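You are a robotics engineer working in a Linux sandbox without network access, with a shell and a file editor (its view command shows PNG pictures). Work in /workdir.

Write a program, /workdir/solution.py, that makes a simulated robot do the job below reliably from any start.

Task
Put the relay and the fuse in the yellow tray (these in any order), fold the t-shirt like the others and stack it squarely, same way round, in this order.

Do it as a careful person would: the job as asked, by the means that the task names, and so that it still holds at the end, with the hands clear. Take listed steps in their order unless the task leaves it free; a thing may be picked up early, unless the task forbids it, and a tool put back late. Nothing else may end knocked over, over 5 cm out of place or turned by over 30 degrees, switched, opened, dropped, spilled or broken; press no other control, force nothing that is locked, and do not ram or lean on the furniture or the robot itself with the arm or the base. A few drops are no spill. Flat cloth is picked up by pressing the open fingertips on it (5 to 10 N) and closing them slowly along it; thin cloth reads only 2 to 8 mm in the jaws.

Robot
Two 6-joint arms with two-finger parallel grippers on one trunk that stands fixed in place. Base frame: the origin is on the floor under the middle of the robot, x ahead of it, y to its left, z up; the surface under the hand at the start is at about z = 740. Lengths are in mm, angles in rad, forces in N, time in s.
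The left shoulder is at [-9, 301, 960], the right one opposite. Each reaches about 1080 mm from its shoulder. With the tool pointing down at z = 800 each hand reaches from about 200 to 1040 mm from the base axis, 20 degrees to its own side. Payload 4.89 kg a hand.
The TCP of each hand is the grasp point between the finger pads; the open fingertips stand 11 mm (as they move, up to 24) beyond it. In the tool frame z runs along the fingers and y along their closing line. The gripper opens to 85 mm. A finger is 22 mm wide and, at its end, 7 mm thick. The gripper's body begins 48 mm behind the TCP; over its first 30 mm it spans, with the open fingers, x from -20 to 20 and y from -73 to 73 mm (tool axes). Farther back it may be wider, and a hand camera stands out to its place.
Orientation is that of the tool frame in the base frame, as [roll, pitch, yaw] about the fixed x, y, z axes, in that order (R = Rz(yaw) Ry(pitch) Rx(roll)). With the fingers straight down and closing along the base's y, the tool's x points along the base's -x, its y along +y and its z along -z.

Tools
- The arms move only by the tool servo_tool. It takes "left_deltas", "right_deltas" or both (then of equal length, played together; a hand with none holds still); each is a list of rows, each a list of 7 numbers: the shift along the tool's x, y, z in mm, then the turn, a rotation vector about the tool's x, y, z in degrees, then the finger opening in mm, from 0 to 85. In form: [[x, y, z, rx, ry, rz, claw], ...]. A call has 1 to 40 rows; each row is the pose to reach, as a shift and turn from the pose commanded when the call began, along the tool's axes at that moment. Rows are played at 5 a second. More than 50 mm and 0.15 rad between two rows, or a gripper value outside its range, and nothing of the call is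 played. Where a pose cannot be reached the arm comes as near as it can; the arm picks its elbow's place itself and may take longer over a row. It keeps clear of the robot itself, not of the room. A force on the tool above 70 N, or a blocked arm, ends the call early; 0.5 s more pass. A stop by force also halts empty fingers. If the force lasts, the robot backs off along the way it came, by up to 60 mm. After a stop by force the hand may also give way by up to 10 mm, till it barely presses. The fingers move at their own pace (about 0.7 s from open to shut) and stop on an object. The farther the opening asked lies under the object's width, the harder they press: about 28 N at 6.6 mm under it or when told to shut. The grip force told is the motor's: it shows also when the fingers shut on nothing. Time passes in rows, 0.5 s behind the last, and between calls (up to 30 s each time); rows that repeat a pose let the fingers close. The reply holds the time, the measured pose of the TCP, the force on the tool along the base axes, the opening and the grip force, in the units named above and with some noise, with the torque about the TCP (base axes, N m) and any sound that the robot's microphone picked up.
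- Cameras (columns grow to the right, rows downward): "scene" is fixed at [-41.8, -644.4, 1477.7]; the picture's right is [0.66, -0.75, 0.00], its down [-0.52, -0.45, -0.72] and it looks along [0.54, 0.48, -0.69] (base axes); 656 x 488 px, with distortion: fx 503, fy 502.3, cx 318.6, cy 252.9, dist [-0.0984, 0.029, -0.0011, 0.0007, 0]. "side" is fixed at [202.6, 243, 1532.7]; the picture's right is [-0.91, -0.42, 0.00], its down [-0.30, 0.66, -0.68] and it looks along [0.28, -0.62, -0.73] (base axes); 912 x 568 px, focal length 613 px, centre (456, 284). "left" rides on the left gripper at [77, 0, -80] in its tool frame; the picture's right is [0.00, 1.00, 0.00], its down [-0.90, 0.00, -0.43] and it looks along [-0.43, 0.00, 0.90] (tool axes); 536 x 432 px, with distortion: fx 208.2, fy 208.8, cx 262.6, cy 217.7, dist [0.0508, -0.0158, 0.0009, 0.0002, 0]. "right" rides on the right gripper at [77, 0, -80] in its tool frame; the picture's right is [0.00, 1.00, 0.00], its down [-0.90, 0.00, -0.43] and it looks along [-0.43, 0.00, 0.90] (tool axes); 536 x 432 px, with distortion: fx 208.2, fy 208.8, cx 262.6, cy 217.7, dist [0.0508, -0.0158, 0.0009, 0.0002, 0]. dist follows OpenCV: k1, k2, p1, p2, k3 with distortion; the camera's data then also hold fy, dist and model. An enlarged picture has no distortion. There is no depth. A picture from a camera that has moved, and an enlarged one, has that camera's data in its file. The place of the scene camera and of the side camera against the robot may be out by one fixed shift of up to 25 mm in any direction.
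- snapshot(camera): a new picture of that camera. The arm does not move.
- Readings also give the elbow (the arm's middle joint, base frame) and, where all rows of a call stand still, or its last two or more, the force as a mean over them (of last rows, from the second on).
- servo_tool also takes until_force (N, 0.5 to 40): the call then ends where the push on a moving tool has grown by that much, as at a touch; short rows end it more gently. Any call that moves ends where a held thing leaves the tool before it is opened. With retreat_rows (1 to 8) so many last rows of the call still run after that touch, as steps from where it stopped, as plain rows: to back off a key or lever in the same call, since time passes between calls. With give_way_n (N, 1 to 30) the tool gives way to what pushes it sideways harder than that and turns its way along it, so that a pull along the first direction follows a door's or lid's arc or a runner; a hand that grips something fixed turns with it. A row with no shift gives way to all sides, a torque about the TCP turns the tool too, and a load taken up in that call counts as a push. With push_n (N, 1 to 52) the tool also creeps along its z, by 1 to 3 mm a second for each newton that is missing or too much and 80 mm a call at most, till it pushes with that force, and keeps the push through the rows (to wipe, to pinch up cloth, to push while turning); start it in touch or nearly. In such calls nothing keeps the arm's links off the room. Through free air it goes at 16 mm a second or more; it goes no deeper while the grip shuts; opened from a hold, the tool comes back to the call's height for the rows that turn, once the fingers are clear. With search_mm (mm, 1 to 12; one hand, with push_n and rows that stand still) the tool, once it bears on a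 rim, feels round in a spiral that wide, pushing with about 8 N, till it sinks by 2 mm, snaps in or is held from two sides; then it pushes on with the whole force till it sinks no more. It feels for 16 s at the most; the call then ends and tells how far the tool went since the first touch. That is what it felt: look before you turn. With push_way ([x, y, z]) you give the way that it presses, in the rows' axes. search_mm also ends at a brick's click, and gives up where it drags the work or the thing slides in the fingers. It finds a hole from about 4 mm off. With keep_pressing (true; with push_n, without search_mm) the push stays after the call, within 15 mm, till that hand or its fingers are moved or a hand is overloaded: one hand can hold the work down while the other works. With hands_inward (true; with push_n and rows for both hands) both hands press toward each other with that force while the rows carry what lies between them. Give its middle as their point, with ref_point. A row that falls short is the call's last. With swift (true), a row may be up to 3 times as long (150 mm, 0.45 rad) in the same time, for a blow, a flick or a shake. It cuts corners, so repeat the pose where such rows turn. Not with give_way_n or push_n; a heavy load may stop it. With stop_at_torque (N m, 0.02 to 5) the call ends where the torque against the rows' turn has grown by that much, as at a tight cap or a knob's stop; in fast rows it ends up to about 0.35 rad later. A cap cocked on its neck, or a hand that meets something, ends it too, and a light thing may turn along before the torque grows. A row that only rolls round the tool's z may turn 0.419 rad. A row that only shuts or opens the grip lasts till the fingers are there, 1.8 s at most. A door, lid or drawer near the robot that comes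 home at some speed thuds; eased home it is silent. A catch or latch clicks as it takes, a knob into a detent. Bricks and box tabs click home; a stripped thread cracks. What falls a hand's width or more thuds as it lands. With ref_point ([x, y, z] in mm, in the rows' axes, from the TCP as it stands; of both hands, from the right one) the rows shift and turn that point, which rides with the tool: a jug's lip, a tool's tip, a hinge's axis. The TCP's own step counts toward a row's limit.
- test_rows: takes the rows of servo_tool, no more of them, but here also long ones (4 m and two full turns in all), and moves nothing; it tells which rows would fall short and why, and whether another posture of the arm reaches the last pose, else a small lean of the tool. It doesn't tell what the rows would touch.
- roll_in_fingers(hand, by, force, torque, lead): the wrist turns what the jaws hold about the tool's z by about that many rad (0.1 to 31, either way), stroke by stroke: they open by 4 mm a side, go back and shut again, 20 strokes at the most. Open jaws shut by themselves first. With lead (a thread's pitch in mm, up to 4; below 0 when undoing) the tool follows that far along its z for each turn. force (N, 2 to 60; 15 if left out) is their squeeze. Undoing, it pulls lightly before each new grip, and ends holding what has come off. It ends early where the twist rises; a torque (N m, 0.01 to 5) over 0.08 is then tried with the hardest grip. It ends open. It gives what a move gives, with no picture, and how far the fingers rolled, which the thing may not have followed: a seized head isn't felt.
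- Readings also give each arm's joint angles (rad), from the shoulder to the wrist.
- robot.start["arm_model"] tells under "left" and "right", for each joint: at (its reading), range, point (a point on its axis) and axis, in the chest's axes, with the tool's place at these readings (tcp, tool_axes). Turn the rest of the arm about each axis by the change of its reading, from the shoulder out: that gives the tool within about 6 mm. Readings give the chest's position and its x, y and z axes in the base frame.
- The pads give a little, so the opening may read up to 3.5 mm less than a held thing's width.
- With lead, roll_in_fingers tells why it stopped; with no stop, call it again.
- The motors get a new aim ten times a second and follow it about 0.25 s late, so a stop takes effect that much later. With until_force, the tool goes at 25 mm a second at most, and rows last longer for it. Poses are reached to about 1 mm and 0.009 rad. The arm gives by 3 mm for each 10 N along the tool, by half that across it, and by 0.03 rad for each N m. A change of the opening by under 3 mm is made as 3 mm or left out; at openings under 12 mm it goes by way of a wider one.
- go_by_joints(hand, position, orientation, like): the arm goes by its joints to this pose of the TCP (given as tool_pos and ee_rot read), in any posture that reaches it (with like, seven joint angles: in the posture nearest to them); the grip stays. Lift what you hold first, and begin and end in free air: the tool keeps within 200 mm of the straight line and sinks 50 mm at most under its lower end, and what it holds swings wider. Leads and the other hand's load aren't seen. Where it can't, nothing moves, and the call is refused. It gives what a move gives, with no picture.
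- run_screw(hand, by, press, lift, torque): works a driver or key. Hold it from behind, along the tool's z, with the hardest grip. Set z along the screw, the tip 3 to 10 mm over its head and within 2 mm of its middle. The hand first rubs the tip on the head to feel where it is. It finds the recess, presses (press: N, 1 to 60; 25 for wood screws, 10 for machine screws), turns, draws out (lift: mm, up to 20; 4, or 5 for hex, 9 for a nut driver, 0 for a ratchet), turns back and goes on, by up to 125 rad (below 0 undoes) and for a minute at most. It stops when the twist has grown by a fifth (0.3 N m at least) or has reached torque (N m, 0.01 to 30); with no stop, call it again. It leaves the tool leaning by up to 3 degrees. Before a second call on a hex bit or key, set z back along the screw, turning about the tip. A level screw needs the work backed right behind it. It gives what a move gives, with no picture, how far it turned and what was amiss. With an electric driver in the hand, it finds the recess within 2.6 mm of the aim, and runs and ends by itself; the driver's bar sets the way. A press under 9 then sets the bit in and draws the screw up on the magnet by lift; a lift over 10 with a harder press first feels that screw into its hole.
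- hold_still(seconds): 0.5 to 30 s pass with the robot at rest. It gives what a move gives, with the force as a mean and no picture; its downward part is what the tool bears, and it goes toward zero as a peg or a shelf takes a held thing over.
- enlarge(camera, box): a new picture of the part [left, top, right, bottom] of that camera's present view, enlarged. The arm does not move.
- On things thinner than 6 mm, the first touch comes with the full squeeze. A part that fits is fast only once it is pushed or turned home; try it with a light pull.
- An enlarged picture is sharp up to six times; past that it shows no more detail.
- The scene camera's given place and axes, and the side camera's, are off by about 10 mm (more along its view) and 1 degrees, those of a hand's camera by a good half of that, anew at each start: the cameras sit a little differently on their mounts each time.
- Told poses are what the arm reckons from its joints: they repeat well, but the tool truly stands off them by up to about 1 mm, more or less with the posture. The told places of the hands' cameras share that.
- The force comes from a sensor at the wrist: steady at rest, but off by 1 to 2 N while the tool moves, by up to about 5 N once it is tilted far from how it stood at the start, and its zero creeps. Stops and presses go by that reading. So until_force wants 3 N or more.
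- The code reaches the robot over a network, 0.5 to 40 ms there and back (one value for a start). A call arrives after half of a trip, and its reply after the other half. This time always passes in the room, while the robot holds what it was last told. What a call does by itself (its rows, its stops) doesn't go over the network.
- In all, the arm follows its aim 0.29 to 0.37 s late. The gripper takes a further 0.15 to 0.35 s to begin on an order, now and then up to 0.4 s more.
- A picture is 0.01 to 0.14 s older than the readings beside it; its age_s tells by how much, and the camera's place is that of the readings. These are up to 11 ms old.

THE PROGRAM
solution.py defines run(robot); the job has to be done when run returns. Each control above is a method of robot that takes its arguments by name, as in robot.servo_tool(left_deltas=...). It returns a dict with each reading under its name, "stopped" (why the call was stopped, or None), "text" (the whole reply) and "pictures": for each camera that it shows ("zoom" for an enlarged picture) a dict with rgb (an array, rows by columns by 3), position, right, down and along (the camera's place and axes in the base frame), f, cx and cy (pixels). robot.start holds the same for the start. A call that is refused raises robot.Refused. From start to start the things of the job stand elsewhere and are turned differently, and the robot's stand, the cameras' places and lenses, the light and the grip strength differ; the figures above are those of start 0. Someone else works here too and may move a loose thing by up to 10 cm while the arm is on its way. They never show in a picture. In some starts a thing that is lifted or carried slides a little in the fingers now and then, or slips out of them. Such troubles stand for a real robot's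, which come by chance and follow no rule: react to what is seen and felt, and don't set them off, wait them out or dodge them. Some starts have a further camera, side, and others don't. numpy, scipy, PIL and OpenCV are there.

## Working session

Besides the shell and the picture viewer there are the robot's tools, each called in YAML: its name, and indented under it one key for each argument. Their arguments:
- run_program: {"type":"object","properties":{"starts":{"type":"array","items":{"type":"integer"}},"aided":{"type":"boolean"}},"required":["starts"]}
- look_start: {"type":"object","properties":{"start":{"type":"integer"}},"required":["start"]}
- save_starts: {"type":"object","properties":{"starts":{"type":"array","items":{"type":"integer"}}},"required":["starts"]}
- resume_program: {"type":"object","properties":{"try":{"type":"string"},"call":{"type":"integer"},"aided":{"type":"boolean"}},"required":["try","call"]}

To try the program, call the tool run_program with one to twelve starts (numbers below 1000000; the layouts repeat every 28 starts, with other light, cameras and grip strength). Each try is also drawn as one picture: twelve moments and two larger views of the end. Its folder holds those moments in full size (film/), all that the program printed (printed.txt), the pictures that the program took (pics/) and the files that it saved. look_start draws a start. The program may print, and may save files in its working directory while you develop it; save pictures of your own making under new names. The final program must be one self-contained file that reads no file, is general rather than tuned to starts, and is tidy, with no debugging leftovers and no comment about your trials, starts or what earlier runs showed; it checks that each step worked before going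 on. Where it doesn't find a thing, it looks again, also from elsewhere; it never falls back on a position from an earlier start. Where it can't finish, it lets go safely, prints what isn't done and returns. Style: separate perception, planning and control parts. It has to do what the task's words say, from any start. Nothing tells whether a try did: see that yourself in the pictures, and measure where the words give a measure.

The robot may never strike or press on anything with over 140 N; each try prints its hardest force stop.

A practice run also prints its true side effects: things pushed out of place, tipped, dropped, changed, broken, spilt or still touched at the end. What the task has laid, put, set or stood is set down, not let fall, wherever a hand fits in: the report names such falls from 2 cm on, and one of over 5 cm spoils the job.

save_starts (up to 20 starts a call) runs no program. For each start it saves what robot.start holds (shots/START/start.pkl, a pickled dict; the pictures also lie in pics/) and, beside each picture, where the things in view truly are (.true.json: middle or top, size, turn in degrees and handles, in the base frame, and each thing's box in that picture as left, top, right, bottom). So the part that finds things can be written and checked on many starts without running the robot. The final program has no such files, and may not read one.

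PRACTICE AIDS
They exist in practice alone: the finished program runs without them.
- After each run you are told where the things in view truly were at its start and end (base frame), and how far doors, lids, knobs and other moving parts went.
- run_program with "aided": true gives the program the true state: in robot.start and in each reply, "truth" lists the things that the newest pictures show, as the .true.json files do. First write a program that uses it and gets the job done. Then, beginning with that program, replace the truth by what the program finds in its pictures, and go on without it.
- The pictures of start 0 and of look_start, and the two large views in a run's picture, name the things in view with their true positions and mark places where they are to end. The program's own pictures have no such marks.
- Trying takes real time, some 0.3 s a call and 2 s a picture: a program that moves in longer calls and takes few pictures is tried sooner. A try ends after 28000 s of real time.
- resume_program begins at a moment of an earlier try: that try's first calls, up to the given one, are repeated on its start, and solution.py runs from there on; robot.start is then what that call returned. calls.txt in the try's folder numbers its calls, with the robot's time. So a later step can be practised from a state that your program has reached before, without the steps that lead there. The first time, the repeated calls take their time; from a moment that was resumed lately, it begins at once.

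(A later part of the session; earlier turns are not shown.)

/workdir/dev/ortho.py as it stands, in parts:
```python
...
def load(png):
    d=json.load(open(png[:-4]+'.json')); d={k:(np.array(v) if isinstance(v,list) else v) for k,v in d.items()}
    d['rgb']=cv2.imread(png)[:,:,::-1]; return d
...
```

View /workdir/view/a.jpg

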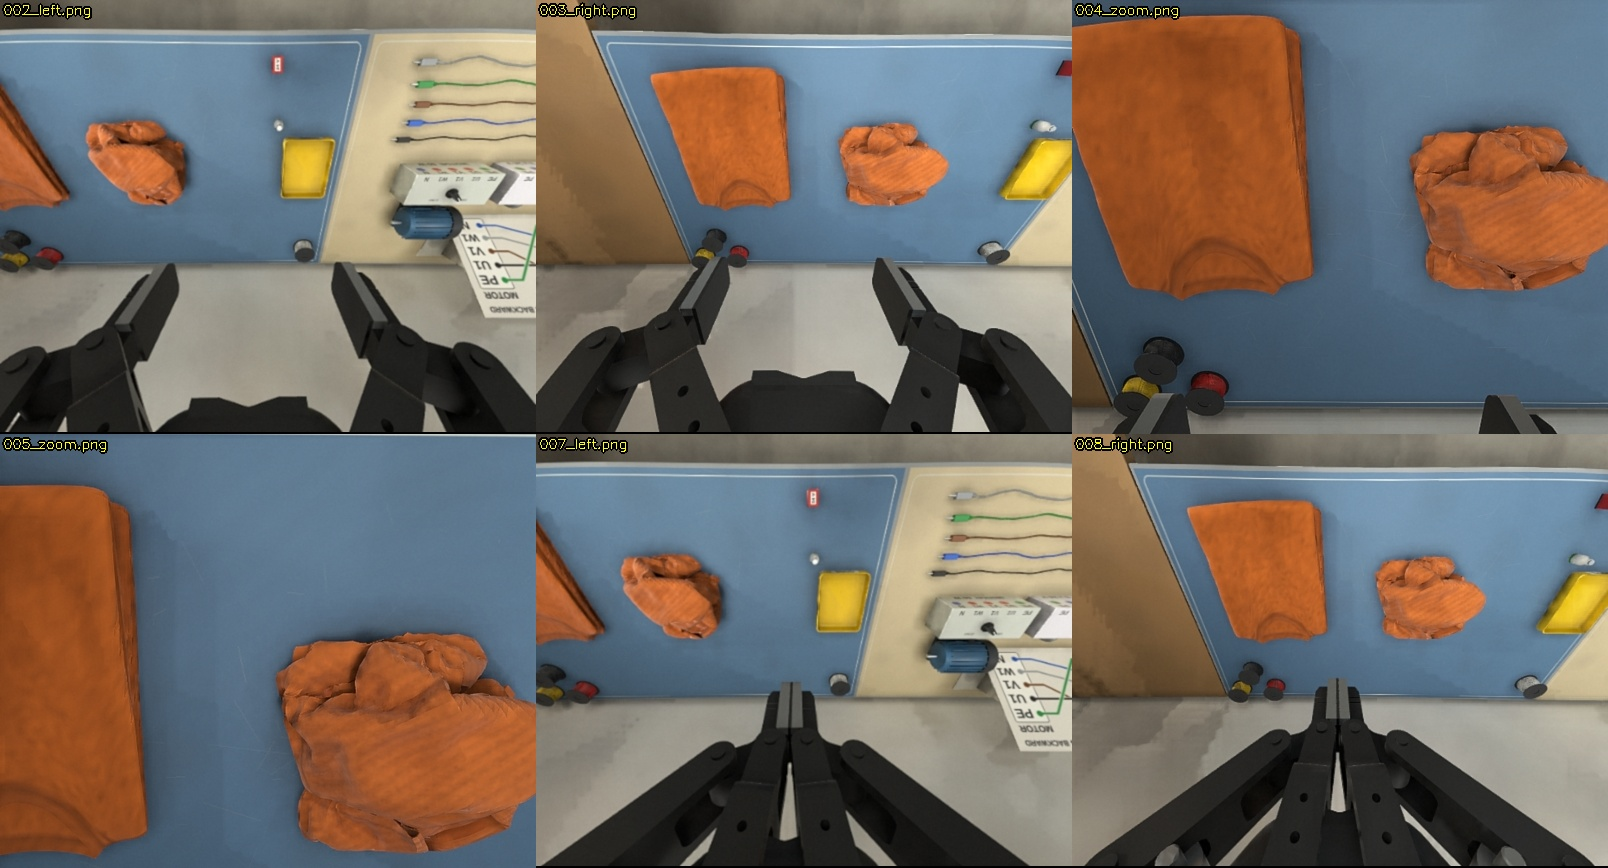

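```bash
cd /workdir; cat > dev/lib1.py <<'E'
import time, pickle
import numpy as np, cv2
from scipy.spatial.transform import Rotation as Rot, Slerp

DOWN = np.diag([-1., 1., -1.])
def Rz(d): return Rot.from_euler('z', d, degrees=True).as_matrix()
def Ry(d): return Rot.from_euler('y', d, degrees=True).as_matrix()
def Rx(d): return Rot.from_euler('x', d, degrees=True).as_matrix()
def down(yaw=0): return Rz(yaw) @ DOWN
def tool(heading=0, tilt=0, spin=0): return Rz(heading) @ Ry(-tilt) @ Rz(spin) @ DOWN
V = lambda *a: np.array(a, float)
Z = V(0, 0, 1)
SIDE = {'left': 1, 'right': -1}
OTHER = {'left': 'right', 'right': 'left'}
def base(h): return V(60, 420 * SIDE[h], 960)
def heading(h, p):
    d = np.asarray(p)[:2] - base(h)[:2]
    return np.degrees(np.arctan2(d[1], d[0]) + SIDE[h] * np.arcsin(min(1, 134 / np.hypot(*d))))
def ik(h, p, R):
    tz = R[:, 2]; W = np.asarray(p, float) - 242 * tz
    a = np.radians(heading(h, W)); d = V(np.cos(a), np.sin(a), 0); n = V(-d[1], d[0], 0)
    u = np.cross(tz, n); s = np.linalg.norm(u); u /= max(s, 1e-9)
    w = W - 100 * u - base(h); r, z = w @ d, w[2]
    L = np.hypot(r, z)
    spin = np.degrees(np.arctan2(-R[:, 1] @ u, -R[:, 0] @ u))
    return dict(q1=np.degrees(a), L=L, wrist=np.degrees(np.arccos(np.clip(tz @ n, -1, 1))), spin=spin, w1=w + base(h))
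LOG = open('log.txt', 'a')
def log(*a): print(*a, file=LOG, flush=True)

class Bot:
    def __init__(s, robot):
        s.r = robot; s.last = robot.start; s.p = {}; s.R = {}; s.g = {}
        s.t0 = time.time(); s.n = 0; s.truth = {}
        for h in ('left', 'right'):
            s.sync(h); s.g[h] = 85. if s.last[h + '_grip_force'] < 3 and s.last[h+'_finger_gap'] > 80 else (0. if s.last[h + '_grip_force'] >= 3 else s.last[h+'_finger_gap'])
        s.note(s.last)
    def note(s, o):
        for t in o.get('truth') or []:
            if isinstance(t, dict): s.truth.setdefault(t['name'], {}).update(t); s.truth[t['name']]['at'] = o['clock']
    def sync(s, h):
        s.p[h] = np.array(s.last[h + '_tool_pos'], float)
        s.R[h] = Rot.from_euler('xyz', s.last[h + '_ee_rot']).as_matrix()
    def rows(s, paths, **kw):
        n = max(len(v) for v in paths.values())
        for a in range(0, n, 40):
            args = {}; ends = {}
            for h, v in paths.items():
                v = (list(v) + [v[-1]] * (n - len(v)))[a:a + 40]
                args[h + '_deltas'] = [[*map(float, s.R[h].T @ (p - s.p[h])), *map(float, Rot.from_matrix(s.R[h].T @ R).as_rotvec(degrees=True)), float(g)] for p, R, g in v]
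                s.g[h] = v[-1][2]; ends[h] = v[-1][0]
            o = s.r.servo_tool(**args, **kw); s.last = o; s.note(o); s.n += 1
            for h in paths:
                s.sync(h)
                if np.linalg.norm(s.p[h] - ends[h]) > 8 and not kw.get('until_force') and not kw.get('push_n'): log('   short', h, ends[h].round(), s.p[h], [l for l in o['text'].split('\n') if not l.startswith(('left', 'right', 'chest', 'clock'))])
            if o['stopped']:
                log('   stopped:', o['stopped']); break
        return o
    def plan(s, goals, step=45, astep=8, hold=0):
        goals = {h: (g if isinstance(g, list) else [g]) for h, g in goals.items()}
        m = max(len(g) for g in goals.values())
        cur = {h: (s.p[h], s.R[h], s.g[h]) for h in goals}
        paths = {h: [] for h in goals}
        for k in range(m):
            nxt = {}
            for h, g in goals.items():
                w = tuple(g[min(k, len(g) - 1)]) + (None, None)
                nxt[h] = tuple(cur[h][i] if w[i] is None else w[i] for i in range(3))
            n = max(max(np.linalg.norm(nxt[h][0] - cur[h][0]) / step, np.degrees(Rot.from_matrix(cur[h][1].T @ nxt[h][1]).magnitude()) / astep) for h in goals)
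            n = max(1, int(np.ceil(n)))
            for h in goals:
                rv = Rot.from_matrix(cur[h][1].T @ nxt[h][1]).as_rotvec()
                for i in range(1, n + 1):
                    t = i / n
                    paths[h].append((cur[h][0] + t * (np.asarray(nxt[h][0], float) - cur[h][0]), cur[h][1] @ Rot.from_rotvec(t * rv).as_matrix(), cur[h][2] + t * (nxt[h][2] - cur[h][2])))
            cur = nxt
        for h in goals: paths[h] += [paths[h][-1]] * hold
        return paths
    def move(s, step=45, astep=8, hold=0, **kw):
        goals = {h: kw.pop(h) for h in ('left', 'right') if h in kw}
        if step > 50 or astep > 8.5: kw['swift'] = True
        return s.rows(s.plan(goals, step, astep, hold), **kw)
    def grip(s, gs, n=1, **kw):
        return s.rows({h: [(s.p[h], s.R[h], s.g[h] + (g - s.g[h]) * (i + 1) / n) for i in range(n)] for h, g in gs.items()}, **kw)
    def snap(s, cam):
        o = s.r.snapshot(camera=cam); s.note(o); s.n += 1
        return o['pictures'][cam]
    def zoom(s, cam, box):
        o = s.r.enlarge(camera=cam, box=[float(x) for x in box]); s.note(o); s.n += 1
        return o['pictures']['zoom']
    def wait(s, t):
        s.last = s.r.hold_still(seconds=t); s.n += 1
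    def say(s, tag):
        o = s.last
        log(f"[{s.n} t={o['clock']:.1f} real={time.time()-s.t0:.0f}] {tag}:", *[f"{h[0].upper()} {[round(x) for x in o[h+'_tool_pos']]} F{o[h+'_contact_force']} gap {o[h+'_finger_gap']} gf {o[h+'_grip_force']}" for h in ('left', 'right')])
    def shirt(s):
        t = s.truth.get('orange t-shirt'); log('    shirt', {k: np.round(v).astype(int).tolist() if isinstance(v, list) else v for k, v in t.items() if k not in ('name', 'box', 'corners')}); return t
E
cat > dev/e3.py <<'E'
def side_pose(h, p, back, tilt, spin=0):
    a = heading(h, p); R = tool(a, tilt, spin)
    return (np.asarray(p) - back * R[:, 2], R)
def catch(b, h, p, tilt=65):
    q, R = side_pose(h, p, 130, tilt)
    b.move(**{h: [(q, R, 85), (p + 8 * R[:, 2], R, 85)]}, step=45)
    b.snap(h); b.shirt()
    b.grip({h: 0}); b.say('caught')
def look(b, h):
    b.snap(h); b.snap('side'); return b.shirt()
def run(robot):
    b = Bot(robot)
    t = b.shirt(); c = np.array(t['centre']); oc = np.array(t['own_corners'])
    mode = {570: 0, 530: 1, 590: 2, 588: 0, 687: 1, 754: 2}[int(c[0])]
    S = V(480, -150, 0)
    lookL = lambda h, z: (V(S[0] - 150, S[1] + SIDE[h] * 430, z), tool(-SIDE[h] * 68, 75, SIDE[h] * 0), 85)
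    if mode == 0:
        p = oc[3].copy(); u = (c - p)[:2]; u /= np.linalg.norm(u); p[:2] += 10 * u; p[2] = 760
        yaw = np.degrees(np.arctan2(u[1], u[0])) - 90; g = 60
    elif mode == 1:
        p = V(c[0], c[1], 0) + 0.45 * (np.array(t['corners'][2]) - c) * V(1, 1, 0); p[2] = 850; yaw = 0; g = 60
    else:
        p = np.array(t['corners'][0]); u = (c - p)[:2]; u /= np.linalg.norm(u); p[:2] += 20 * u; p[2] = 760
        yaw = np.degrees(np.arctan2(u[1], u[0])); g = 60
    log('mode', mode, p, yaw)
    b.move(right=[(p + V(0, 0, 150), down(yaw), g)], left=(V(380, 330, 1150), tool(-40, 40)), step=100, astep=16)
    b.snap('right')
    b.move(right=(p, down(yaw), g)); b.say('down')
    b.grip({'right': 0}); b.say('grip'); b.snap('right')
    top = lambda h: side_pose(h, V(S[0], S[1], 1720), 0, 85)
    b.move(right=[(p + V(0, 0, 350), tool(heading('right', p), 20)), top('right')], left=lookL('left', 1150), step=80, astep=12); b.say('up')
    t = look(b, 'left')
    b.wait(0.8); t = look(b, 'left'); b.wait(0.8); t = look(b, 'left')
    hold, free = 'right', 'left'
    oc = np.array(t['own_corners']); k = int(np.argmin(oc[:2, 2]))
    catch(b, free, oc[k] + V(0, 0, 22))
    hold, free = free, hold
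    mid = {h: side_pose(h, V(S[0], S[1] + SIDE[h] * 250, 1400), 0, 75) for h in SIDE}
    b.move(**mid, step=80, astep=12); b.say('both'); b.snap('side'); b.snap('scene'); b.shirt()
    b.grip({free: 85})
    b.move(**{hold: top(hold), free: lookL(free, 1250)}, step=80, astep=12); b.say('up')
    t = look(b, free)
    b.wait(0.8); t = look(b, free); b.wait(0.8); t = look(b, free)
    oc = np.array(t['own_corners'])
    catch(b, free, oc[1 - k] + V(0, 0, 15), 80)
    mid = {h: side_pose(h, V(S[0] + 100, S[1] + SIDE[h] * 220, 1560), 0, 75) for h in SIDE}
    b.move(**mid, step=60); b.say('both'); b.snap('side'); b.snap('scene'); b.snap('left'); b.snap('right'); b.shirt()
E
cat dev/lib1.py dev/e3.py > solution.py
cat > /tmp/t.py <<'E'
exec(open('/workdir/solution.py').read())
import pickle
for s in (0,3):
  d=pickle.load(open(f'/workdir/shots/{s}/start.pkl','rb'))
  for h in SIDE:
    print(d[h+'_joint angles'], np.degrees(d[h+'_joint angles']).round(), ik(h,d[h+'_tool_pos'],Rot.from_euler('xyz',d[h+'_ee_rot']).as_matrix()))
S = V(480, -150, 0)
for h in SIDE:
    print(h, ik(h,*side_pose(h, V(S[0], S[1], 1720), 0, 85)))
    print(h, ik(h,V(S[0] - 150, S[1] + SIDE[h] * 430, 1150), tool(-SIDE[h] * 68, 75, 0)))
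    print(h, ik(h,*side_pose(h, V(S[0], S[1], 830), 130, 65)))
    print(h, ik(h,*side_pose(h, V(S[0], S[1]+SIDE[h]*250, 1400), 0, 75)))
E
cd /tmp; python3 t.py
```

```text
[0.527, 0.408, 0.0, 1.311, 1.719, 1.571, 0.527] [30. 23.  0. 75. 98. 90. 30.] {'q1': np.float64(-30.11939232924547), 'L': np.float64(647.8314525018372), 'wrist': np.float64(90.02936168732437), 'spin': np.float64(30.153353249133126), 'w1': array([ 473.80175586,   25.02377267, 1292.27018756])}
[-0.609, -0.11, 0.0, 1.74, 1.632, 1.571, -0.609] [-35.  -6.   0. 100.  94.  90. -35.] {'q1': np.float64(-34.908163916798614), 'L': np.float64(527.5130541113759), 'wrist': np.float64(89.91525089808107), 'spin': np.float64(34.931466889285765), 'w1': array([ 419.50908726, -507.47255869, 1359.15885298])}
[0.094, -0.063, 0.0, 1.796, 1.733, 1.573, 0.096] [  5.  -4.   0. 103.  99.  90.   6.] {'q1': np.float64(-5.4218042419117545), 'L': np.float64(509.8490776558883), 'wrist': np.float64(89.90915944687927), 'spin': np.float64(5.445150336443716), 'w1': array([ 405.94755023,  252.56329526, 1320.81480621])}
[0.169, 0.12, 0.0, 1.632, 1.756, 1.571, 0.169] [ 10.   7.   0.  94. 101.  90.  10.] {'q1': np.float64(9.730330581514462), 'L': np.float64(559.736483758423), 'wrist': np.float64(90.05287896105561), 'spin': np.float64(-9.753654308153168), 'w1': array([ 467.55481753, -214.15746675, 1310.41240484])}
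left {'q1': np.float64(-42.70611986085371), 'L': np.float64(814.135442339834), 'wrist': np.float64(89.99999999999999), 'spin': np.float64(7.399622622761713e-16), 'w1': array([ 296.44033066,   19.42029262, 1641.47221994])}
left {'q1': np.float64(65.42623730527465), 'L': np.float64(362.67862934398386), 'wrist': np.float64(134.5485387468841), 'spin': np.float64(-164.70674400756354), 'w1': array([ 227.33103375,  463.70487226, 1305.8063005 ])}
left {'q1': np.float64(-42.70611986085371), 'L': np.float64(322.1252525598331), 'wrist': np.float64(90.0), 'spin': np.float64(3.1625962353162698e-15), 'w1': array([201.19477013, 107.32920417, 896.58321466])}
left {'q1': np.float64(-22.60260650173286), 'L': np.float64(477.4070223623238), 'wrist': np.float64(90.0), 'spin': np.float64(1.7616407096857532e-15), 'w1': array([ 240.3059734 ,  199.78778717, 1366.04162629])}
right {'q1': np.float64(17.167574662329738), 'L': np.float64(719.6194202634193), 'wrist': np.float64(90.0), 'spin': np.float64(1.863755365809108e-18), 'w1': array([ 241.33477165, -223.73124531, 1641.47221994])}
right {'q1': np.float64(-82.83200310661692), 'L': np.float64(506.0783341845731), 'wrist': np.float64(61.916020834975456), 'spin': np.float64(171.77995061390445), 'w1': array([ 238.77367768, -767.62629084, 1308.23442451])}
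right {'q1': np.float64(17.167574662329763), 'L': np.float64(119.74542661812009), 'wrist': np.float64(90.00000000000003), 'spin': np.float64(-1.0711636629590564e-14), 'w1': array([ 117.49600284, -261.98896181,  896.58321466])}
right {'q1': np.float64(-15.857197632926248), 'L': np.float64(429.1474987652423), 'wrist': np.float64(90.0), 'spin': np.float64(-6.166043743349785e-16), 'w1': array([ 230.24430996, -329.056895  , 1366.04162629])}
```

```bash
cd /workdir; sed -i 's/S = V(480, -150, 0)/S = V(590, -80, 0)/; s/lookL = lambda h, z: .*/lookL = lambda h, z: (*side_pose(h, V(S[0], S[1], z - 60), 330, 62), 85)/; s/1720), 0, 85)/1680), 0, 90)/; s/S\[0\] + 100, S\[1\]/S[0] + 30, S[1]/; s/def catch(b, h, p, tilt=65)/def catch(b, h, p, tilt=50)/; s/V(0, 0, 15), 80)/V(0, 0, 15), 70)/' dev/e3.py; cat dev/lib1.py dev/e3.py > solution.py
cat > /tmp/t.py <<'E'
exec(open('/workdir/solution.py').read())
S = V(590, -80, 0)
f=lambda d:{k:np.round(v).tolist() for k,v in d.items()}
for h in SIDE:
    print(h, f(ik(h,*side_pose(h, V(S[0], S[1], 1680), 0, 90))))
    print(h, f(ik(h,*side_pose(h, V(S[0], S[1], 1090), 330, 62))))
    print(h, f(ik(h,*side_pose(h, V(S[0], S[1], 800), 130, 50))))
    print(h, f(ik(h,*side_pose(h, V(S[0], S[1]+SIDE[h]*250, 1400), 0, 75))))
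E
cd /tmp; python3 t.py
```

```text
left {'q1': -33.0, 'L': 781.0, 'wrist': 90.0, 'spin': 0.0, 'w1': [386.0, 51.0, 1580.0]}
left {'q1': -33.0, 'L': 351.0, 'wrist': 90.0, 'spin': 0.0, 'w1': [126.0, 218.0, 1270.0]}
left {'q1': -33.0, 'L': 367.0, 'wrist': 90.0, 'spin': 0.0, 'w1': [296.0, 109.0, 963.0]}
left {'q1': -12.0, 'L': 511.0, 'wrist': 90.0, 'spin': -0.0, 'w1': [336.0, 224.0, 1366.0]}
right {'q1': 20.0, 'L': 724.0, 'wrist': 90.0, 'spin': -0.0, 'w1': [363.0, -164.0, 1580.0]}
right {'q1': 20.0, 'L': 317.0, 'wrist': 90.0, 'spin': -0.0, 'w1': [73.0, -272.0, 1270.0]}
right {'q1': 20.0, 'L': 266.0, 'wrist': 90.0, 'spin': -0.0, 'w1': [263.0, -202.0, 963.0]}
right {'q1': -5.0, 'L': 483.0, 'wrist': 90.0, 'spin': -0.0, 'w1': [331.0, -308.0, 1366.0]}
```

run_program:
  starts: [6,20,22,24,18,7]
  aided: true

```text
start 6: the program crashed; ended at 2 s after 2 calls; force stops 0; side effects: none; picture: runs/005_start6/film.png
truly, at the start (base frame, mm): relay middle [239.0, 64.0, 758.0], turned -3.0 degrees; yellow tray top [490.0, 205.0, 744.0], turned -90.0 degrees; fuse middle [478.0, 36.0, 765.0], turned -135.0 degrees; orange t-shirt middle [570.0, -234.0, 785.0], its own corners (two of the hem, then the upper outer ends) [[572.0, -222.0, 795.0], [484.0, -240.0, 741.0], [548.0, -218.0, 741.0], [564.0, -359.0, 741.0]], the middle of its top edge [563.0, -272.0, 744.0], 13% lying open; yellow tray middle [490.0, 205.0, 755.0], turned -90.0 degrees; wire reel middle [800.0, 235.0, 763.0], turned -90.0 degrees
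truly, at the end (base frame, mm): relay middle [239.0, 64.0, 758.0], turned -3.0 degrees; yellow tray top [490.0, 205.0, 744.0], turned -90.0 degrees; fuse middle [478.0, 36.0, 765.0], turned -135.0 degrees; orange t-shirt middle [570.0, -234.0, 785.0], its own corners (two of the hem, then the upper outer ends) [[572.0, -222.0, 795.0], [484.0, -240.0, 741.0], [548.0, -218.0, 741.0], [564.0, -359.0, 741.0]], the middle of its top edge [563.0, -272.0, 744.0], 13% lying open; folded orange t-shirt middle [408.0, -678.0, 769.0], turned -88.0 degrees; folded orange t-shirt middle [426.0, -672.0, 749.0], turned -91.0 degrees; black plug middle [415.0, 443.0, 746.0], turned -90.0 degrees; blue plug middle [375.0, 455.0, 746.0], turned -90.0 degrees; brown plug middle [335.0, 455.0, 746.0], turned -90.0 degrees; green plug middle [295.0, 443.0, 746.0], turned -90.0 degrees; link knob middle [532.0, 580.0, 830.0], turned to -45.0 degrees (shut -45.0, open 45.0); yellow tray middle [490.0, 205.0, 755.0], turned -90.0 degrees; grey plug middle [255.0, 431.0, 746.0], turned -90.0 degrees
truly, parts that move: link knob turns from -45 (shut) to 45 (open) degrees: -45 at the start, -45 to -45 on the way, -45 at the end
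Traceback (most recent call last):
  File "solution.py", line 123, in run
    b.snap('right')
    ~~~~~~^^^^^^^^^
  File "solution.py", line 85, in snap
    o = s.r.snapshot(camera=cam); s.note(o); s.n += 1
                                  ~~~~~~^^^
  File "solution.py", line 39, in note
    if isinstance(t, dict): s.truth.setdefault(t['name'], {}).update(t); s.truth[t['name']]['at'] = o['clock']
                                                                                                    ~^^^^^^^^^
KeyError: 'clock'

start 20: the program crashed; ended at 2 s after 2 calls; force stops 0; side effects: none; picture: runs/005_start20/film.png
truly, at the start (base frame, mm): relay middle [368.0, 305.0, 758.0], turned 129.0 degrees; yellow tray top [490.0, 205.0, 744.0], turned -90.0 degrees; fuse middle [331.0, 95.0, 765.0], turned 166.0 degrees; orange t-shirt middle [530.0, -185.0, 785.0], its own corners (two of the hem, then the upper outer ends) [[530.0, -173.0, 795.0], [447.0, -210.0, 741.0], [505.0, -175.0, 741.0], [552.0, -309.0, 741.0]], the middle of its top edge [532.0, -224.0, 744.0], 13% lying open; yellow tray middle [490.0, 205.0, 755.0], turned -90.0 degrees; link knob middle [532.0, 580.0, 830.0], turned to -45.0 degrees (shut -45.0, open 45.0); wire reel middle [800.0, 235.0, 763.0], turned -90.0 degrees; black plug middle [415.0, 443.0, 746.0], turned -90.0 degrees; blue plug middle [375.0, 455.0, 746.0], turned -90.0 degrees
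truly, at the end (base frame, mm): relay middle [368.0, 305.0, 758.0], turned 129.0 degrees; yellow tray top [490.0, 205.0, 744.0], turned -90.0 degrees; fuse middle [331.0, 95.0, 765.0], turned 166.0 degrees; orange t-shirt middle [530.0, -185.0, 785.0], its own corners (two of the hem, then the upper outer ends) [[530.0, -173.0, 795.0], [447.0, -210.0, 741.0], [505.0, -175.0, 741.0], [552.0, -309.0, 741.0]], the middle of its top edge [532.0, -224.0, 744.0], 13% lying open; black plug middle [415.0, 443.0, 746.0], turned -90.0 degrees; blue plug middle [375.0, 455.0, 746.0], turned -90.0 degrees; brown plug middle [335.0, 455.0, 746.0], turned -90.0 degrees; green plug middle [295.0, 443.0, 746.0], turned -90.0 degrees; link knob middle [532.0, 580.0, 830.0], turned to -45.0 degrees (shut -45.0, open 45.0); yellow tray middle [490.0, 205.0, 755.0], turned -90.0 degrees; grey plug middle [255.0, 431.0, 746.0], turned -90.0 degrees
truly, parts that move: link knob turns from -45 (shut) to 45 (open) degrees: -45 at the start, -45 to -45 on the way, -45 at the end
Traceback (most recent call last):
  File "solution.py", line 123, in run
    b.snap('right')
    ~~~~~~^^^^^^^^^
  File "solution.py", line 85, in snap
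    o = s.r.snapshot(camera=cam); s.note(o); s.n += 1
                                  ~~~~~~^^^
  File "solution.py", line 39, in note
    if isinstance(t, dict): s.truth.setdefault(t['name'], {}).update(t); s.truth[t['name']]['at'] = o['clock']
                                                                                                    ~^^^^^^^^^
KeyError: 'clock'

start 22: the program crashed; ended at 2 s after 2 calls; force stops 0; side effects: none; picture: runs/005_start22/film.png
truly, at the start (base frame, mm): relay middle [290.0, 170.0, 758.0], turned 12.0 degrees; yellow tray top [540.0, 255.0, 744.0], turned -90.0 degrees; fuse middle [391.0, 82.0, 765.0], turned 89.0 degrees; orange t-shirt middle [590.0, -113.0, 785.0], its own corners (two of the hem, then the upper outer ends) [[593.0, -101.0, 795.0], [503.0, -109.0, 741.0], [570.0, -95.0, 741.0], [570.0, -237.0, 741.0]], the middle of its top edge [579.0, -150.0, 744.0], 13% lying open; yellow tray middle [540.0, 255.0, 755.0], turned -90.0 degrees; wire reel middle [850.0, 285.0, 763.0], turned -90.0 degrees
truly, at the end (base frame, mm): relay middle [290.0, 170.0, 758.0], turned 12.0 degrees; yellow tray top [540.0, 255.0, 744.0], turned -90.0 degrees; fuse middle [391.0, 82.0, 765.0], turned 89.0 degrees; orange t-shirt middle [590.0, -113.0, 785.0], its own corners (two of the hem, then the upper outer ends) [[593.0, -101.0, 795.0], [503.0, -109.0, 741.0], [570.0, -95.0, 741.0], [570.0, -237.0, 741.0]], the middle of its top edge [579.0, -150.0, 744.0], 13% lying open; yellow tray middle [540.0, 255.0, 755.0], turned -90.0 degrees; green plug middle [345.0, 493.0, 746.0], turned -90.0 degrees; grey plug middle [305.0, 481.0, 746.0], turned -90.0 degrees; brown plug middle [385.0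, 505.0, 746.0], turned -90.0 degrees; blue plug middle [425.0, 505.0, 746.0], turned -90.0 degrees; black plug middle [465.0, 493.0, 746.0], turned -90.0 degrees
Traceback (most recent call last):
  File "solution.py", line 123, in run
    b.snap('right')
    ~~~~~~^^^^^^^^^
  File "solution.py", line 85, in snap
    o = s.r.snapshot(camera=cam); s.note(o); s.n += 1
                                  ~~~~~~^^^
  File "solution.py", line 39, in note
    if isinstance(t, dict): s.truth.setdefault(t['name'], {}).update(t); s.truth[t['name']]['at'] = o['clock']
                                                                                                    ~^^^^^^^^^
KeyError: 'clock'

start 24: the program crashed; ended at 2 s after 2 calls; force stops 0; side effects: none; picture: runs/005_start24/film.png
truly, at the start (base frame, mm): relay middle [269.0, 185.0, 758.0], turned -145.0 degrees; yellow tray top [490.0, 205.0, 744.0], turned -90.0 degrees; fuse middle [319.0, 136.0, 765.0], turned -176.0 degrees; orange t-shirt middle [588.0, -281.0, 785.0], its own corners (two of the hem, then the upper outer ends) [[586.0, -269.0, 795.0], [508.0, -314.0, 741.0], [562.0, -273.0, 741.0], [622.0, -401.0, 741.0]], the middle of its top edge [594.0, -319.0, 744.0], 13% lying open; wire reel middle [800.0, 235.0, 763.0], turned -90.0 degrees; yellow tray middle [490.0, 205.0, 755.0], turned -90.0 degrees; link knob middle [532.0, 580.0, 830.0], turned to -45.0 degrees (shut -45.0, open 45.0); black plug middle [415.0, 443.0, 746.0], turned -90.0 degrees
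truly, at the end (base frame, mm): relay middle [269.0, 185.0, 758.0], turned -145.0 degrees; yellow tray top [490.0, 205.0, 744.0], turned -90.0 degrees; fuse middle [319.0, 136.0, 765.0], turned -176.0 degrees; orange t-shirt middle [588.0, -281.0, 785.0], its own corners (two of the hem, then the upper outer ends) [[586.0, -269.0, 795.0], [508.0, -314.0, 741.0], [562.0, -273.0, 741.0], [622.0, -401.0, 741.0]], the middle of its top edge [594.0, -319.0, 744.0], 13% lying open; folded orange t-shirt middle [441.0, -694.0, 769.0], turned -87.0 degrees; folded orange t-shirt middle [457.0, -687.0, 749.0], turned -90.0 degrees; wire reel middle [830.0, -695.0, 763.0], turned -90.0 degrees; black plug middle [415.0, 443.0, 746.0], turned -90.0 degrees; wire reel middle [750.0, -765.0, 763.0], turned -90.0 degrees; blue plug middle [375.0, 455.0, 746.0], turned -90.0 degrees; brown plug middle [335.0, 455.0, 746.0], turned -90.0 degrees; green plug middle [295.0, 443.0, 746.0], turned -90.0 degrees; link knob middle [532.0, 580.0, 830.0], turned to -45.0 degrees (shut -45.0, open 45.0); yellow tray middle [490.0, 205.0, 755.0], turned -90.0 degrees; grey plug middle [255.0, 431.0, 746.0], turned -90.0 degrees
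truly, parts that move: link knob turns from -45 (shut) to 45 (open) degrees: -45 at the start, -45 to -45 on the way, -45 at the end
Traceback (most recent call last):
  File "solution.py", line 123, in run
    b.snap('right')
    ~~~~~~^^^^^^^^^
  File "solution.py", line 85, in snap
    o = s.r.snapshot(camera=cam); s.note(o); s.n += 1
                                  ~~~~~~^^^
  File "solution.py", line 39, in note
    if isinstance(t, dict): s.truth.setdefault(t['name'], {}).update(t); s.truth[t['name']]['at'] = o['clock']
                                                                                                    ~^^^^^^^^^
KeyError: 'clock'

start 18: the program crashed; ended at 2 s after 2 calls; force stops 0; side effects: none; picture: runs/005_start18/film.png
truly, at the start (base frame, mm): relay middle [377.0, 116.0, 758.0], turned 152.0 degrees; yellow tray top [590.0, 205.0, 744.0], turned -90.0 degrees; fuse middle [448.0, 91.0, 765.0], turned 22.0 degrees; orange t-shirt middle [687.0, -250.0, 785.0], its own corners (two of the hem, then the upper outer ends) [[684.0, -238.0, 795.0], [610.0, -290.0, 741.0], [660.0, -244.0, 741.0], [732.0, -367.0, 741.0]], the middle of its top edge [696.0, -287.0, 744.0], 13% lying open; yellow tray middle [590.0, 205.0, 755.0], turned -90.0 degrees; link knob middle [632.0, 580.0, 830.0], turned to -45.0 degrees (shut -45.0, open 45.0); black plug middle [515.0, 443.0, 746.0], turned -90.0 degrees; blue plug middle [475.0, 455.0, 746.0], turned -90.0 degrees; wire reel middle [900.0, 235.0, 763.0], turned -90.0 degrees; brown plug middle [435.0, 455.0, 746.0], turned -90.0 degrees
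truly, at the end (base frame, mm): relay middle [377.0, 116.0, 758.0], turned 152.0 degrees; yellow tray top [590.0, 205.0, 744.0], turned -90.0 degrees; fuse middle [448.0, 91.0, 765.0], turned 22.0 degrees; orange t-shirt middle [687.0, -250.0, 785.0], its own corners (two of the hem, then the upper outer ends) [[684.0, -238.0, 795.0], [610.0, -290.0, 741.0], [660.0, -244.0, 741.0], [732.0, -367.0, 741.0]], the middle of its top edge [696.0, -287.0, 744.0], 13% lying open; grey plug middle [355.0, 431.0, 746.0], turned -90.0 degrees; green plug middle [395.0, 443.0, 746.0], turned -90.0 degrees; brown plug middle [435.0, 455.0, 746.0], turned -90.0 degrees; blue plug middle [475.0, 455.0, 746.0], turned -90.0 degrees; black plug middle [515.0, 443.0, 746.0], turned -90.0 degrees
truly, parts that move: link knob turns from -45 (shut) to 45 (open) degrees: -45 at the start, -45 to -45 on the way, -45 at the end
Traceback (most recent call last):
  File "solution.py", line 123, in run
    b.snap('right')
    ~~~~~~^^^^^^^^^
  File "solution.py", line 85, in snap
    o = s.r.snapshot(camera=cam); s.note(o); s.n += 1
                                  ~~~~~~^^^
  File "solution.py", line 39, in note
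    if isinstance(t, dict): s.truth.setdefault(t['name'], {}).update(t); s.truth[t['name']]['at'] = o['clock']
                                                                                                    ~^^^^^^^^^
KeyError: 'clock'

start 7: the program crashed; ended at 2 s after 2 calls; force stops 0; side effects: none; picture: runs/005_start7/film.png
truly, at the start (base frame, mm): relay middle [476.0, 233.0, 758.0], turned -109.0 degrees; yellow tray top [690.0, 205.0, 744.0], turned -90.0 degrees; fuse middle [518.0, -92.0, 765.0], turned -135.0 degrees; orange t-shirt middle [754.0, -235.0, 785.0], its own corners (two of the hem, then the upper outer ends) [[756.0, -223.0, 795.0], [669.0, -249.0, 741.0], [731.0, -221.0, 741.0], [760.0, -360.0, 741.0]], the middle of its top edge [751.0, -273.0, 744.0], 13% lying open; yellow tray middle [690.0, 205.0, 755.0], turned -90.0 degrees; folded orange t-shirt middle [667.0, -635.0, 769.0], turned -91.0 degrees; folded orange t-shirt middle [684.0, -633.0, 749.0], turned -94.0 degrees
truly, at the end (base frame, mm): relay middle [476.0, 233.0, 758.0], turned -109.0 degrees; yellow tray top [690.0, 205.0, 744.0], turned -90.0 degrees; fuse middle [518.0, -92.0, 765.0], turned -135.0 degrees; orange t-shirt middle [754.0, -235.0, 785.0], its own corners (two of the hem, then the upper outer ends) [[756.0, -223.0, 795.0], [669.0, -249.0, 741.0], [731.0, -221.0, 741.0], [760.0, -360.0, 741.0]], the middle of its top edge [751.0, -273.0, 744.0], 13% lying open; folded orange t-shirt middle [667.0, -635.0, 769.0], turned -91.0 degrees; folded orange t-shirt middle [684.0, -633.0, 749.0], turned -94.0 degrees; grey plug middle [455.0, 431.0, 746.0], turned -90.0 degrees; green plug middle [495.0, 443.0, 746.0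], turned -90.0 degrees
Traceback (most recent call last):
  File "solution.py", line 123, in run
    b.snap('right')
    ~~~~~~^^^^^^^^^
  File "solution.py", line 85, in snap
    o = s.r.snapshot(camera=cam); s.note(o); s.n += 1
                                  ~~~~~~^^^
  File "solution.py", line 39, in note
    if isinstance(t, dict): s.truth.setdefault(t['name'], {}).update(t); s.truth[t['name']]['at'] = o['clock']
                                                                                                    ~^^^^^^^^^
KeyError: 'clock'
```

```bash
cd /workdir; for d in runs/005*; do echo $d; cat $d/log.txt | cut -c1-260; done
```

```text
runs/005_start18
    shirt {'centre': [687, -250, 785], 'top_z': 873.0, 'own_corners': [[684, -238, 795], [610, -290, 741], [660, -244, 741], [732, -367, 741]], 'lies_open': 0.13, 'neck': [696, -287, 744], 'at': 0.0}
mode 1 [ 719.85 -217.6   850.  ] 0
runs/005_start20
    shirt {'centre': [530, -185, 785], 'top_z': 873.0, 'own_corners': [[530, -173, 795], [447, -210, 741], [505, -175, 741], [552, -309, 741]], 'lies_open': 0.13, 'neck': [532, -224, 744], 'at': 0.0}
mode 1 [ 568.25 -159.35  850.  ] 0
runs/005_start22
    shirt {'centre': [590, -113, 785], 'top_z': 873.0, 'own_corners': [[593, -101, 795], [503, -109, 741], [570, -95, 741], [570, -237, 741]], 'lies_open': 0.13, 'neck': [579, -150, 744], 'at': 0.0}
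mode 2 [ 450.79397957 -133.13671994  760.        ] 8.230975101190328
runs/005_start24
    shirt {'centre': [588, -281, 785], 'top_z': 873.0, 'own_corners': [[586, -269, 795], [508, -314, 741], [562, -273, 741], [622, -401, 741]], 'lies_open': 0.13, 'neck': [594, -319, 744], 'at': 0.0}
mode 0 [ 619.27397428 -391.37873274  760.        ] 15.819193947500153
runs/005_start6
    shirt {'centre': [570, -234, 785], 'top_z': 873.0, 'own_corners': [[572, -222, 795], [484, -240, 741], [548, -218, 741], [564, -359, 741]], 'lies_open': 0.13, 'neck': [563, -272, 744], 'at': 0.0}
mode 0 [ 564.47944799 -349.01150013  760.        ] -2.748088180053756
runs/005_start7
    shirt {'centre': [754, -235, 785], 'top_z': 873.0, 'own_corners': [[756, -223, 795], [669, -249, 741], [731, -221, 741], [760, -360, 741]], 'lies_open': 0.13, 'neck': [751, -273, 744], 'at': 0.0}
mode 2 [ 622.77752632 -283.11490702  760.        ] 20.136303428248137
```

```bash
cd /workdir; sed -i "s/= o\['clock'\]$/= s.last['clock']/" dev/lib1.py; cat dev/lib1.py dev/e3.py > solution.py
cat > dev/mock0.py <<'E'
import sys,pickle,json,glob,runpy,os,numpy as np
from scipy.spatial.transform import Rotation as Rot
class R:
    class Refused(Exception): pass
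    def __init__(s,n):
        s.start=pickle.load(open(f'/workdir/shots/{n}/start.pkl','rb'))
        s.start['truth']=[t for f in glob.glob(f'/workdir/shots/{n}/pics/*.true.json') for t in json.load(open(f))['things']]
        s.o=dict(s.start)
    def servo_tool(s,**k):
        s.o=dict(s.o)
        for h in ('left','right'):
            if h+'_deltas' in k:
                D=np.array(k[h+'_deltas']); assert len(D)<=40; m=3 if k.get('swift') else 1
                d=np.diff(np.vstack([np.zeros(7),D]),axis=0); assert np.linalg.norm(d[:,:3],axis=1).max()<=50*m
                Rm=Rot.from_euler('xyz',s.o[h+'_ee_rot']); s.o[h+'_tool_pos']=(s.o[h+'_tool_pos']+Rm.apply(D[-1,:3])).round(1).tolist()
                s.o[h+'_ee_rot']=(Rm*Rot.from_rotvec(D[-1,3:6],degrees=True)).as_euler('xyz').tolist(); n=len(D)
        s.o['clock']+=n*.2+.5; return s.o
    def hold_still(s,seconds): return s.o
    def snapshot(s,camera): return dict(pictures=s.start['pictures'],truth=s.start['truth'])
    def enlarge(s,camera,box): return dict(pictures={'zoom':s.start['pictures'][camera]})
os.makedirs('/tmp/mock',exist_ok=True); os.chdir('/tmp/mock'); open('log.txt','w')
for n in sys.argv[1:]: runpy.run_path('/workdir/solution.py')['run'](R(int(n)))
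print(open('log.txt').read()[-600:])
E
python3 dev/mock0.py 6 20 22
```

```text
3, -101, 795], [503, -109, 741], [570, -95, 741], [570, -237, 741]], 'lies_open': 0.13, 'neck': [579, -150, 744], 'at': 18.599999999999998}
[33 t=19.3 real=0] caught: L [590, -80, 1680] F[0.0, 0.0, 0.0] gap 85.3 gf 0.1 R [600, -99, 807] F[0.0, 0.0, 0.0] gap 85.3 gf 0.0
[34 t=22.4 real=0] both: L [620, 140, 1560] F[0.0, 0.0, 0.0] gap 85.3 gf 0.1 R [620, -300, 1560] F[0.0, 0.0, 0.0] gap 85.3 gf 0.0
    shirt {'centre': [590, -113, 785], 'top_z': 873.0, 'own_corners': [[593, -101, 795], [503, -109, 741], [570, -95, 741], [570, -237, 741]], 'lies_open': 0.13, 'neck': [579, -150, 744], 'at': 22.4}

/workdir/solution.py:81: UserWarning: Gimbal lock detected. Setting third angle to zero since it is not possible to uniquely determine all angles.
  return s.rows(s.plan(goals, step, astep, hold), **kw)
/workdir/solution.py:81: UserWarning: Gimbal lock detected. Setting third angle to zero since it is not possible to uniquely determine all angles.
  return s.rows(s.plan(goals, step, astep, hold), **kw)
/workdir/solution.py:81: UserWarning: Gimbal lock detected. Setting third angle to zero since it is not possible to uniquely determine all angles.
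  return s.rows(s.plan(goals, step, astep, hold), **kw)
```

```bash
cd /workdir; sed -i 's/1680), 0, 90)/1680), 0, 87)/' dev/e3.py; cat dev/lib1.py dev/e3.py > solution.py
```

```text
(no output)
```

run_program:
  starts: [6,20,22,24,18,7]
  aided: true

```text
start 6: the program ran to its end; ended at 35 s after 38 calls; force stops 0; side effects: ts shirt is still touched; picture: runs/006_start6/film.png
truly, at the start (base frame, mm): relay middle [239.0, 64.0, 758.0], turned -3.0 degrees; yellow tray top [490.0, 205.0, 744.0], turned -90.0 degrees; fuse middle [478.0, 36.0, 765.0], turned -135.0 degrees; orange t-shirt middle [570.0, -234.0, 785.0], its own corners (two of the hem, then the upper outer ends) [[572.0, -222.0, 795.0], [484.0, -240.0, 741.0], [548.0, -218.0, 741.0], [564.0, -359.0, 741.0]], the middle of its top edge [563.0, -272.0, 744.0], 13% lying open; yellow tray middle [490.0, 205.0, 755.0], turned -90.0 degrees; wire reel middle [800.0, 235.0, 763.0], turned -90.0 degrees
truly, at the end (base frame, mm): relay middle [239.0, 64.0, 758.0], turned -3.0 degrees; yellow tray top [490.0, 205.0, 744.0], turned -90.0 degrees; fuse middle [478.0, 36.0, 765.0], turned -135.0 degrees; orange t-shirt middle [647.0, -176.0, 1533.0], its own corners (two of the hem, then the upper outer ends) [[658.0, -244.0, 1555.0], [640.0, 123.0, 1535.0], [619.0, -270.0, 1496.0], [677.0, -320.0, 1350.0]], the middle of its top edge [679.0, -317.0, 1425.0], 14% lying open
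truly, parts that move: link knob turns from -45 (shut) to 45 (open) degrees: -45 at the start, -45 to -45 on the way, -45 at the end

start 20: the program ran to its end; ended at 35 s after 38 calls; force stops 0; side effects: ts shirt is still touched; picture: runs/006_start20/film.png
truly, at the start (base frame, mm): relay middle [368.0, 305.0, 758.0], turned 129.0 degrees; yellow tray top [490.0, 205.0, 744.0], turned -90.0 degrees; fuse middle [331.0, 95.0, 765.0], turned 166.0 degrees; orange t-shirt middle [530.0, -185.0, 785.0], its own corners (two of the hem, then the upper outer ends) [[530.0, -173.0, 795.0], [447.0, -210.0, 741.0], [505.0, -175.0, 741.0], [552.0, -309.0, 741.0]], the middle of its top edge [532.0, -224.0, 744.0], 13% lying open; yellow tray middle [490.0, 205.0, 755.0], turned -90.0 degrees; link knob middle [532.0, 580.0, 830.0], turned to -45.0 degrees (shut -45.0, open 45.0); wire reel middle [800.0, 235.0, 763.0], turned -90.0 degrees; black plug middle [415.0, 443.0, 746.0], turned -90.0 degrees; blue plug middle [375.0, 455.0, 746.0], turned -90.0 degrees
truly, at the end (base frame, mm): relay middle [368.0, 305.0, 758.0], turned 129.0 degrees; yellow tray top [490.0, 205.0, 744.0], turned -90.0 degrees; fuse middle [331.0, 95.0, 765.0], turned 166.0 degrees; orange t-shirt middle [648.0, -228.0, 1497.0], its own corners (two of the hem, then the upper outer ends) [[667.0, -284.0, 1557.0], [626.0, 83.0, 1543.0], [643.0, -253.0, 1489.0], [653.0, -361.0, 1257.0]], the middle of its top edge [572.0, -306.0, 1361.0], 15% lying open
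truly, parts that move: link knob turns from -45 (shut) to 45 (open) degrees: -45 at the start, -45 to -45 on the way, -45 at the end

start 22: the program ran to its end; ended at 29 s after 38 calls; force stops 4, the hardest at 91 N; side effects: ts shirt is still touched; picture: runs/006_start22/film.png
truly, at the start (base frame, mm): relay middle [290.0, 170.0, 758.0], turned 12.0 degrees; yellow tray top [540.0, 255.0, 744.0], turned -90.0 degrees; fuse middle [391.0, 82.0, 765.0], turned 89.0 degrees; orange t-shirt middle [590.0, -113.0, 785.0], its own corners (two of the hem, then the upper outer ends) [[593.0, -101.0, 795.0], [503.0, -109.0, 741.0], [570.0, -95.0, 741.0], [570.0, -237.0, 741.0]], the middle of its top edge [579.0, -150.0, 744.0], 13% lying open; yellow tray middle [540.0, 255.0, 755.0], turned -90.0 degrees; wire reel middle [850.0, 285.0, 763.0], turned -90.0 degrees
truly, at the end (base frame, mm): relay middle [290.0, 170.0, 758.0], turned 12.0 degrees; yellow tray top [540.0, 255.0, 744.0], turned -90.0 degrees; fuse middle [391.0, 82.0, 765.0], turned 89.0 degrees; orange t-shirt middle [602.0, -148.0, 812.0], its own corners (two of the hem, then the upper outer ends) [[463.0, -166.0, 789.0], [513.0, -181.0, 971.0], [570.0, -96.0, 741.0], [572.0, -245.0, 741.0]], the middle of its top edge [579.0, -152.0, 744.0], 12% lying open

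start 24: the program ran to its end; ended at 38 s after 38 calls; force stops 0; side effects: ts shirt is still touched; picture: runs/006_start24/film.png
truly, at the start (base frame, mm): relay middle [269.0, 185.0, 758.0], turned -145.0 degrees; yellow tray top [490.0, 205.0, 744.0], turned -90.0 degrees; fuse middle [319.0, 136.0, 765.0], turned -176.0 degrees; orange t-shirt middle [588.0, -281.0, 785.0], its own corners (two of the hem, then the upper outer ends) [[586.0, -269.0, 795.0], [508.0, -314.0, 741.0], [562.0, -273.0, 741.0], [622.0, -401.0, 741.0]], the middle of its top edge [594.0, -319.0, 744.0], 13% lying open; wire reel middle [800.0, 235.0, 763.0], turned -90.0 degrees; yellow tray middle [490.0, 205.0, 755.0], turned -90.0 degrees; link knob middle [532.0, 580.0, 830.0], turned to -45.0 degrees (shut -45.0, open 45.0); black plug middle [415.0, 443.0, 746.0], turned -90.0 degrees
truly, at the end (base frame, mm): relay middle [269.0, 185.0, 758.0], turned -145.0 degrees; yellow tray top [490.0, 205.0, 744.0], turned -90.0 degrees; fuse middle [319.0, 136.0, 765.0], turned -176.0 degrees; orange t-shirt middle [658.0, -53.0, 1405.0], its own corners (two of the hem, then the upper outer ends) [[686.0, -81.0, 1346.0], [642.0, 112.0, 1538.0], [623.0, -294.0, 1466.0], [670.0, 16.0, 1039.0]], the middle of its top edge [656.0, -241.0, 1267.0], 11% lying open
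truly, parts that move: link knob turns from -45 (shut) to 45 (open) degrees: -45 at the start, -45 to -45 on the way, -45 at the end

start 18: the program ran to its end; ended at 38 s after 38 calls; force stops 1, the hardest at 70 N; side effects: ts shirt is still touched; picture: runs/006_start18/film.png
truly, at the start (base frame, mm): relay middle [377.0, 116.0, 758.0], turned 152.0 degrees; yellow tray top [590.0, 205.0, 744.0], turned -90.0 degrees; fuse middle [448.0, 91.0, 765.0], turned 22.0 degrees; orange t-shirt middle [687.0, -250.0, 785.0], its own corners (two of the hem, then the upper outer ends) [[684.0, -238.0, 795.0], [610.0, -290.0, 741.0], [660.0, -244.0, 741.0], [732.0, -367.0, 741.0]], the middle of its top edge [696.0, -287.0, 744.0], 13% lying open; yellow tray middle [590.0, 205.0, 755.0], turned -90.0 degrees; link knob middle [632.0, 580.0, 830.0], turned to -45.0 degrees (shut -45.0, open 45.0); black plug middle [515.0, 443.0, 746.0], turned -90.0 degrees; blue plug middle [475.0, 455.0, 746.0], turned -90.0 degrees; wire reel middle [900.0, 235.0, 763.0], turned -90.0 degrees; brown plug middle [435.0, 455.0, 746.0], turned -90.0 degrees
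truly, at the end (base frame, mm): relay middle [377.0, 116.0, 758.0], turned 152.0 degrees; yellow tray top [590.0, 205.0, 744.0], turned -90.0 degrees; fuse middle [448.0, 91.0, 765.0], turned 22.0 degrees; orange t-shirt middle [655.0, -118.0, 1398.0], its own corners (two of the hem, then the upper outer ends) [[616.0, -289.0, 1550.0], [638.0, 122.0, 1545.0], [668.0, -300.0, 1472.0], [700.0, -192.0, 1051.0]], the middle of its top edge [628.0, -241.0, 1233.0], 11% lying open
truly, parts that move: link knob turns from -45 (shut) to 45 (open) degrees: -45 at the start, -45 to -45 on the way, -45 at the end

start 7: the program ran to its end; ended at 39 s after 38 calls; force stops 4, the hardest at 110 N; side effects: none; picture: runs/006_start7/film.png
truly, at the start (base frame, mm): relay middle [476.0, 233.0, 758.0], turned -109.0 degrees; yellow tray top [690.0, 205.0, 744.0], turned -90.0 degrees; fuse middle [518.0, -92.0, 765.0], turned -135.0 degrees; orange t-shirt middle [754.0, -235.0, 785.0], its own corners (two of the hem, then the upper outer ends) [[756.0, -223.0, 795.0], [669.0, -249.0, 741.0], [731.0, -221.0, 741.0], [760.0, -360.0, 741.0]], the middle of its top edge [751.0, -273.0, 744.0], 13% lying open; yellow tray middle [690.0, 205.0, 755.0], turned -90.0 degrees; folded orange t-shirt middle [667.0, -635.0, 769.0], turned -91.0 degrees; folded orange t-shirt middle [684.0, -633.0, 749.0], turned -94.0 degrees
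truly, at the end (base frame, mm): relay middle [476.0, 233.0, 758.0], turned -109.0 degrees; yellow tray top [690.0, 205.0, 744.0], turned -90.0 degrees; fuse middle [518.0, -92.0, 765.0], turned -135.0 degrees; orange t-shirt middle [752.0, -242.0, 783.0], its own corners (two of the hem, then the upper outer ends) [[756.0, -223.0, 793.0], [674.0, -317.0, 751.0], [731.0, -221.0, 741.0], [761.0, -362.0, 741.0]], the middle of its top edge [751.0, -274.0, 744.0], 13% lying open
```

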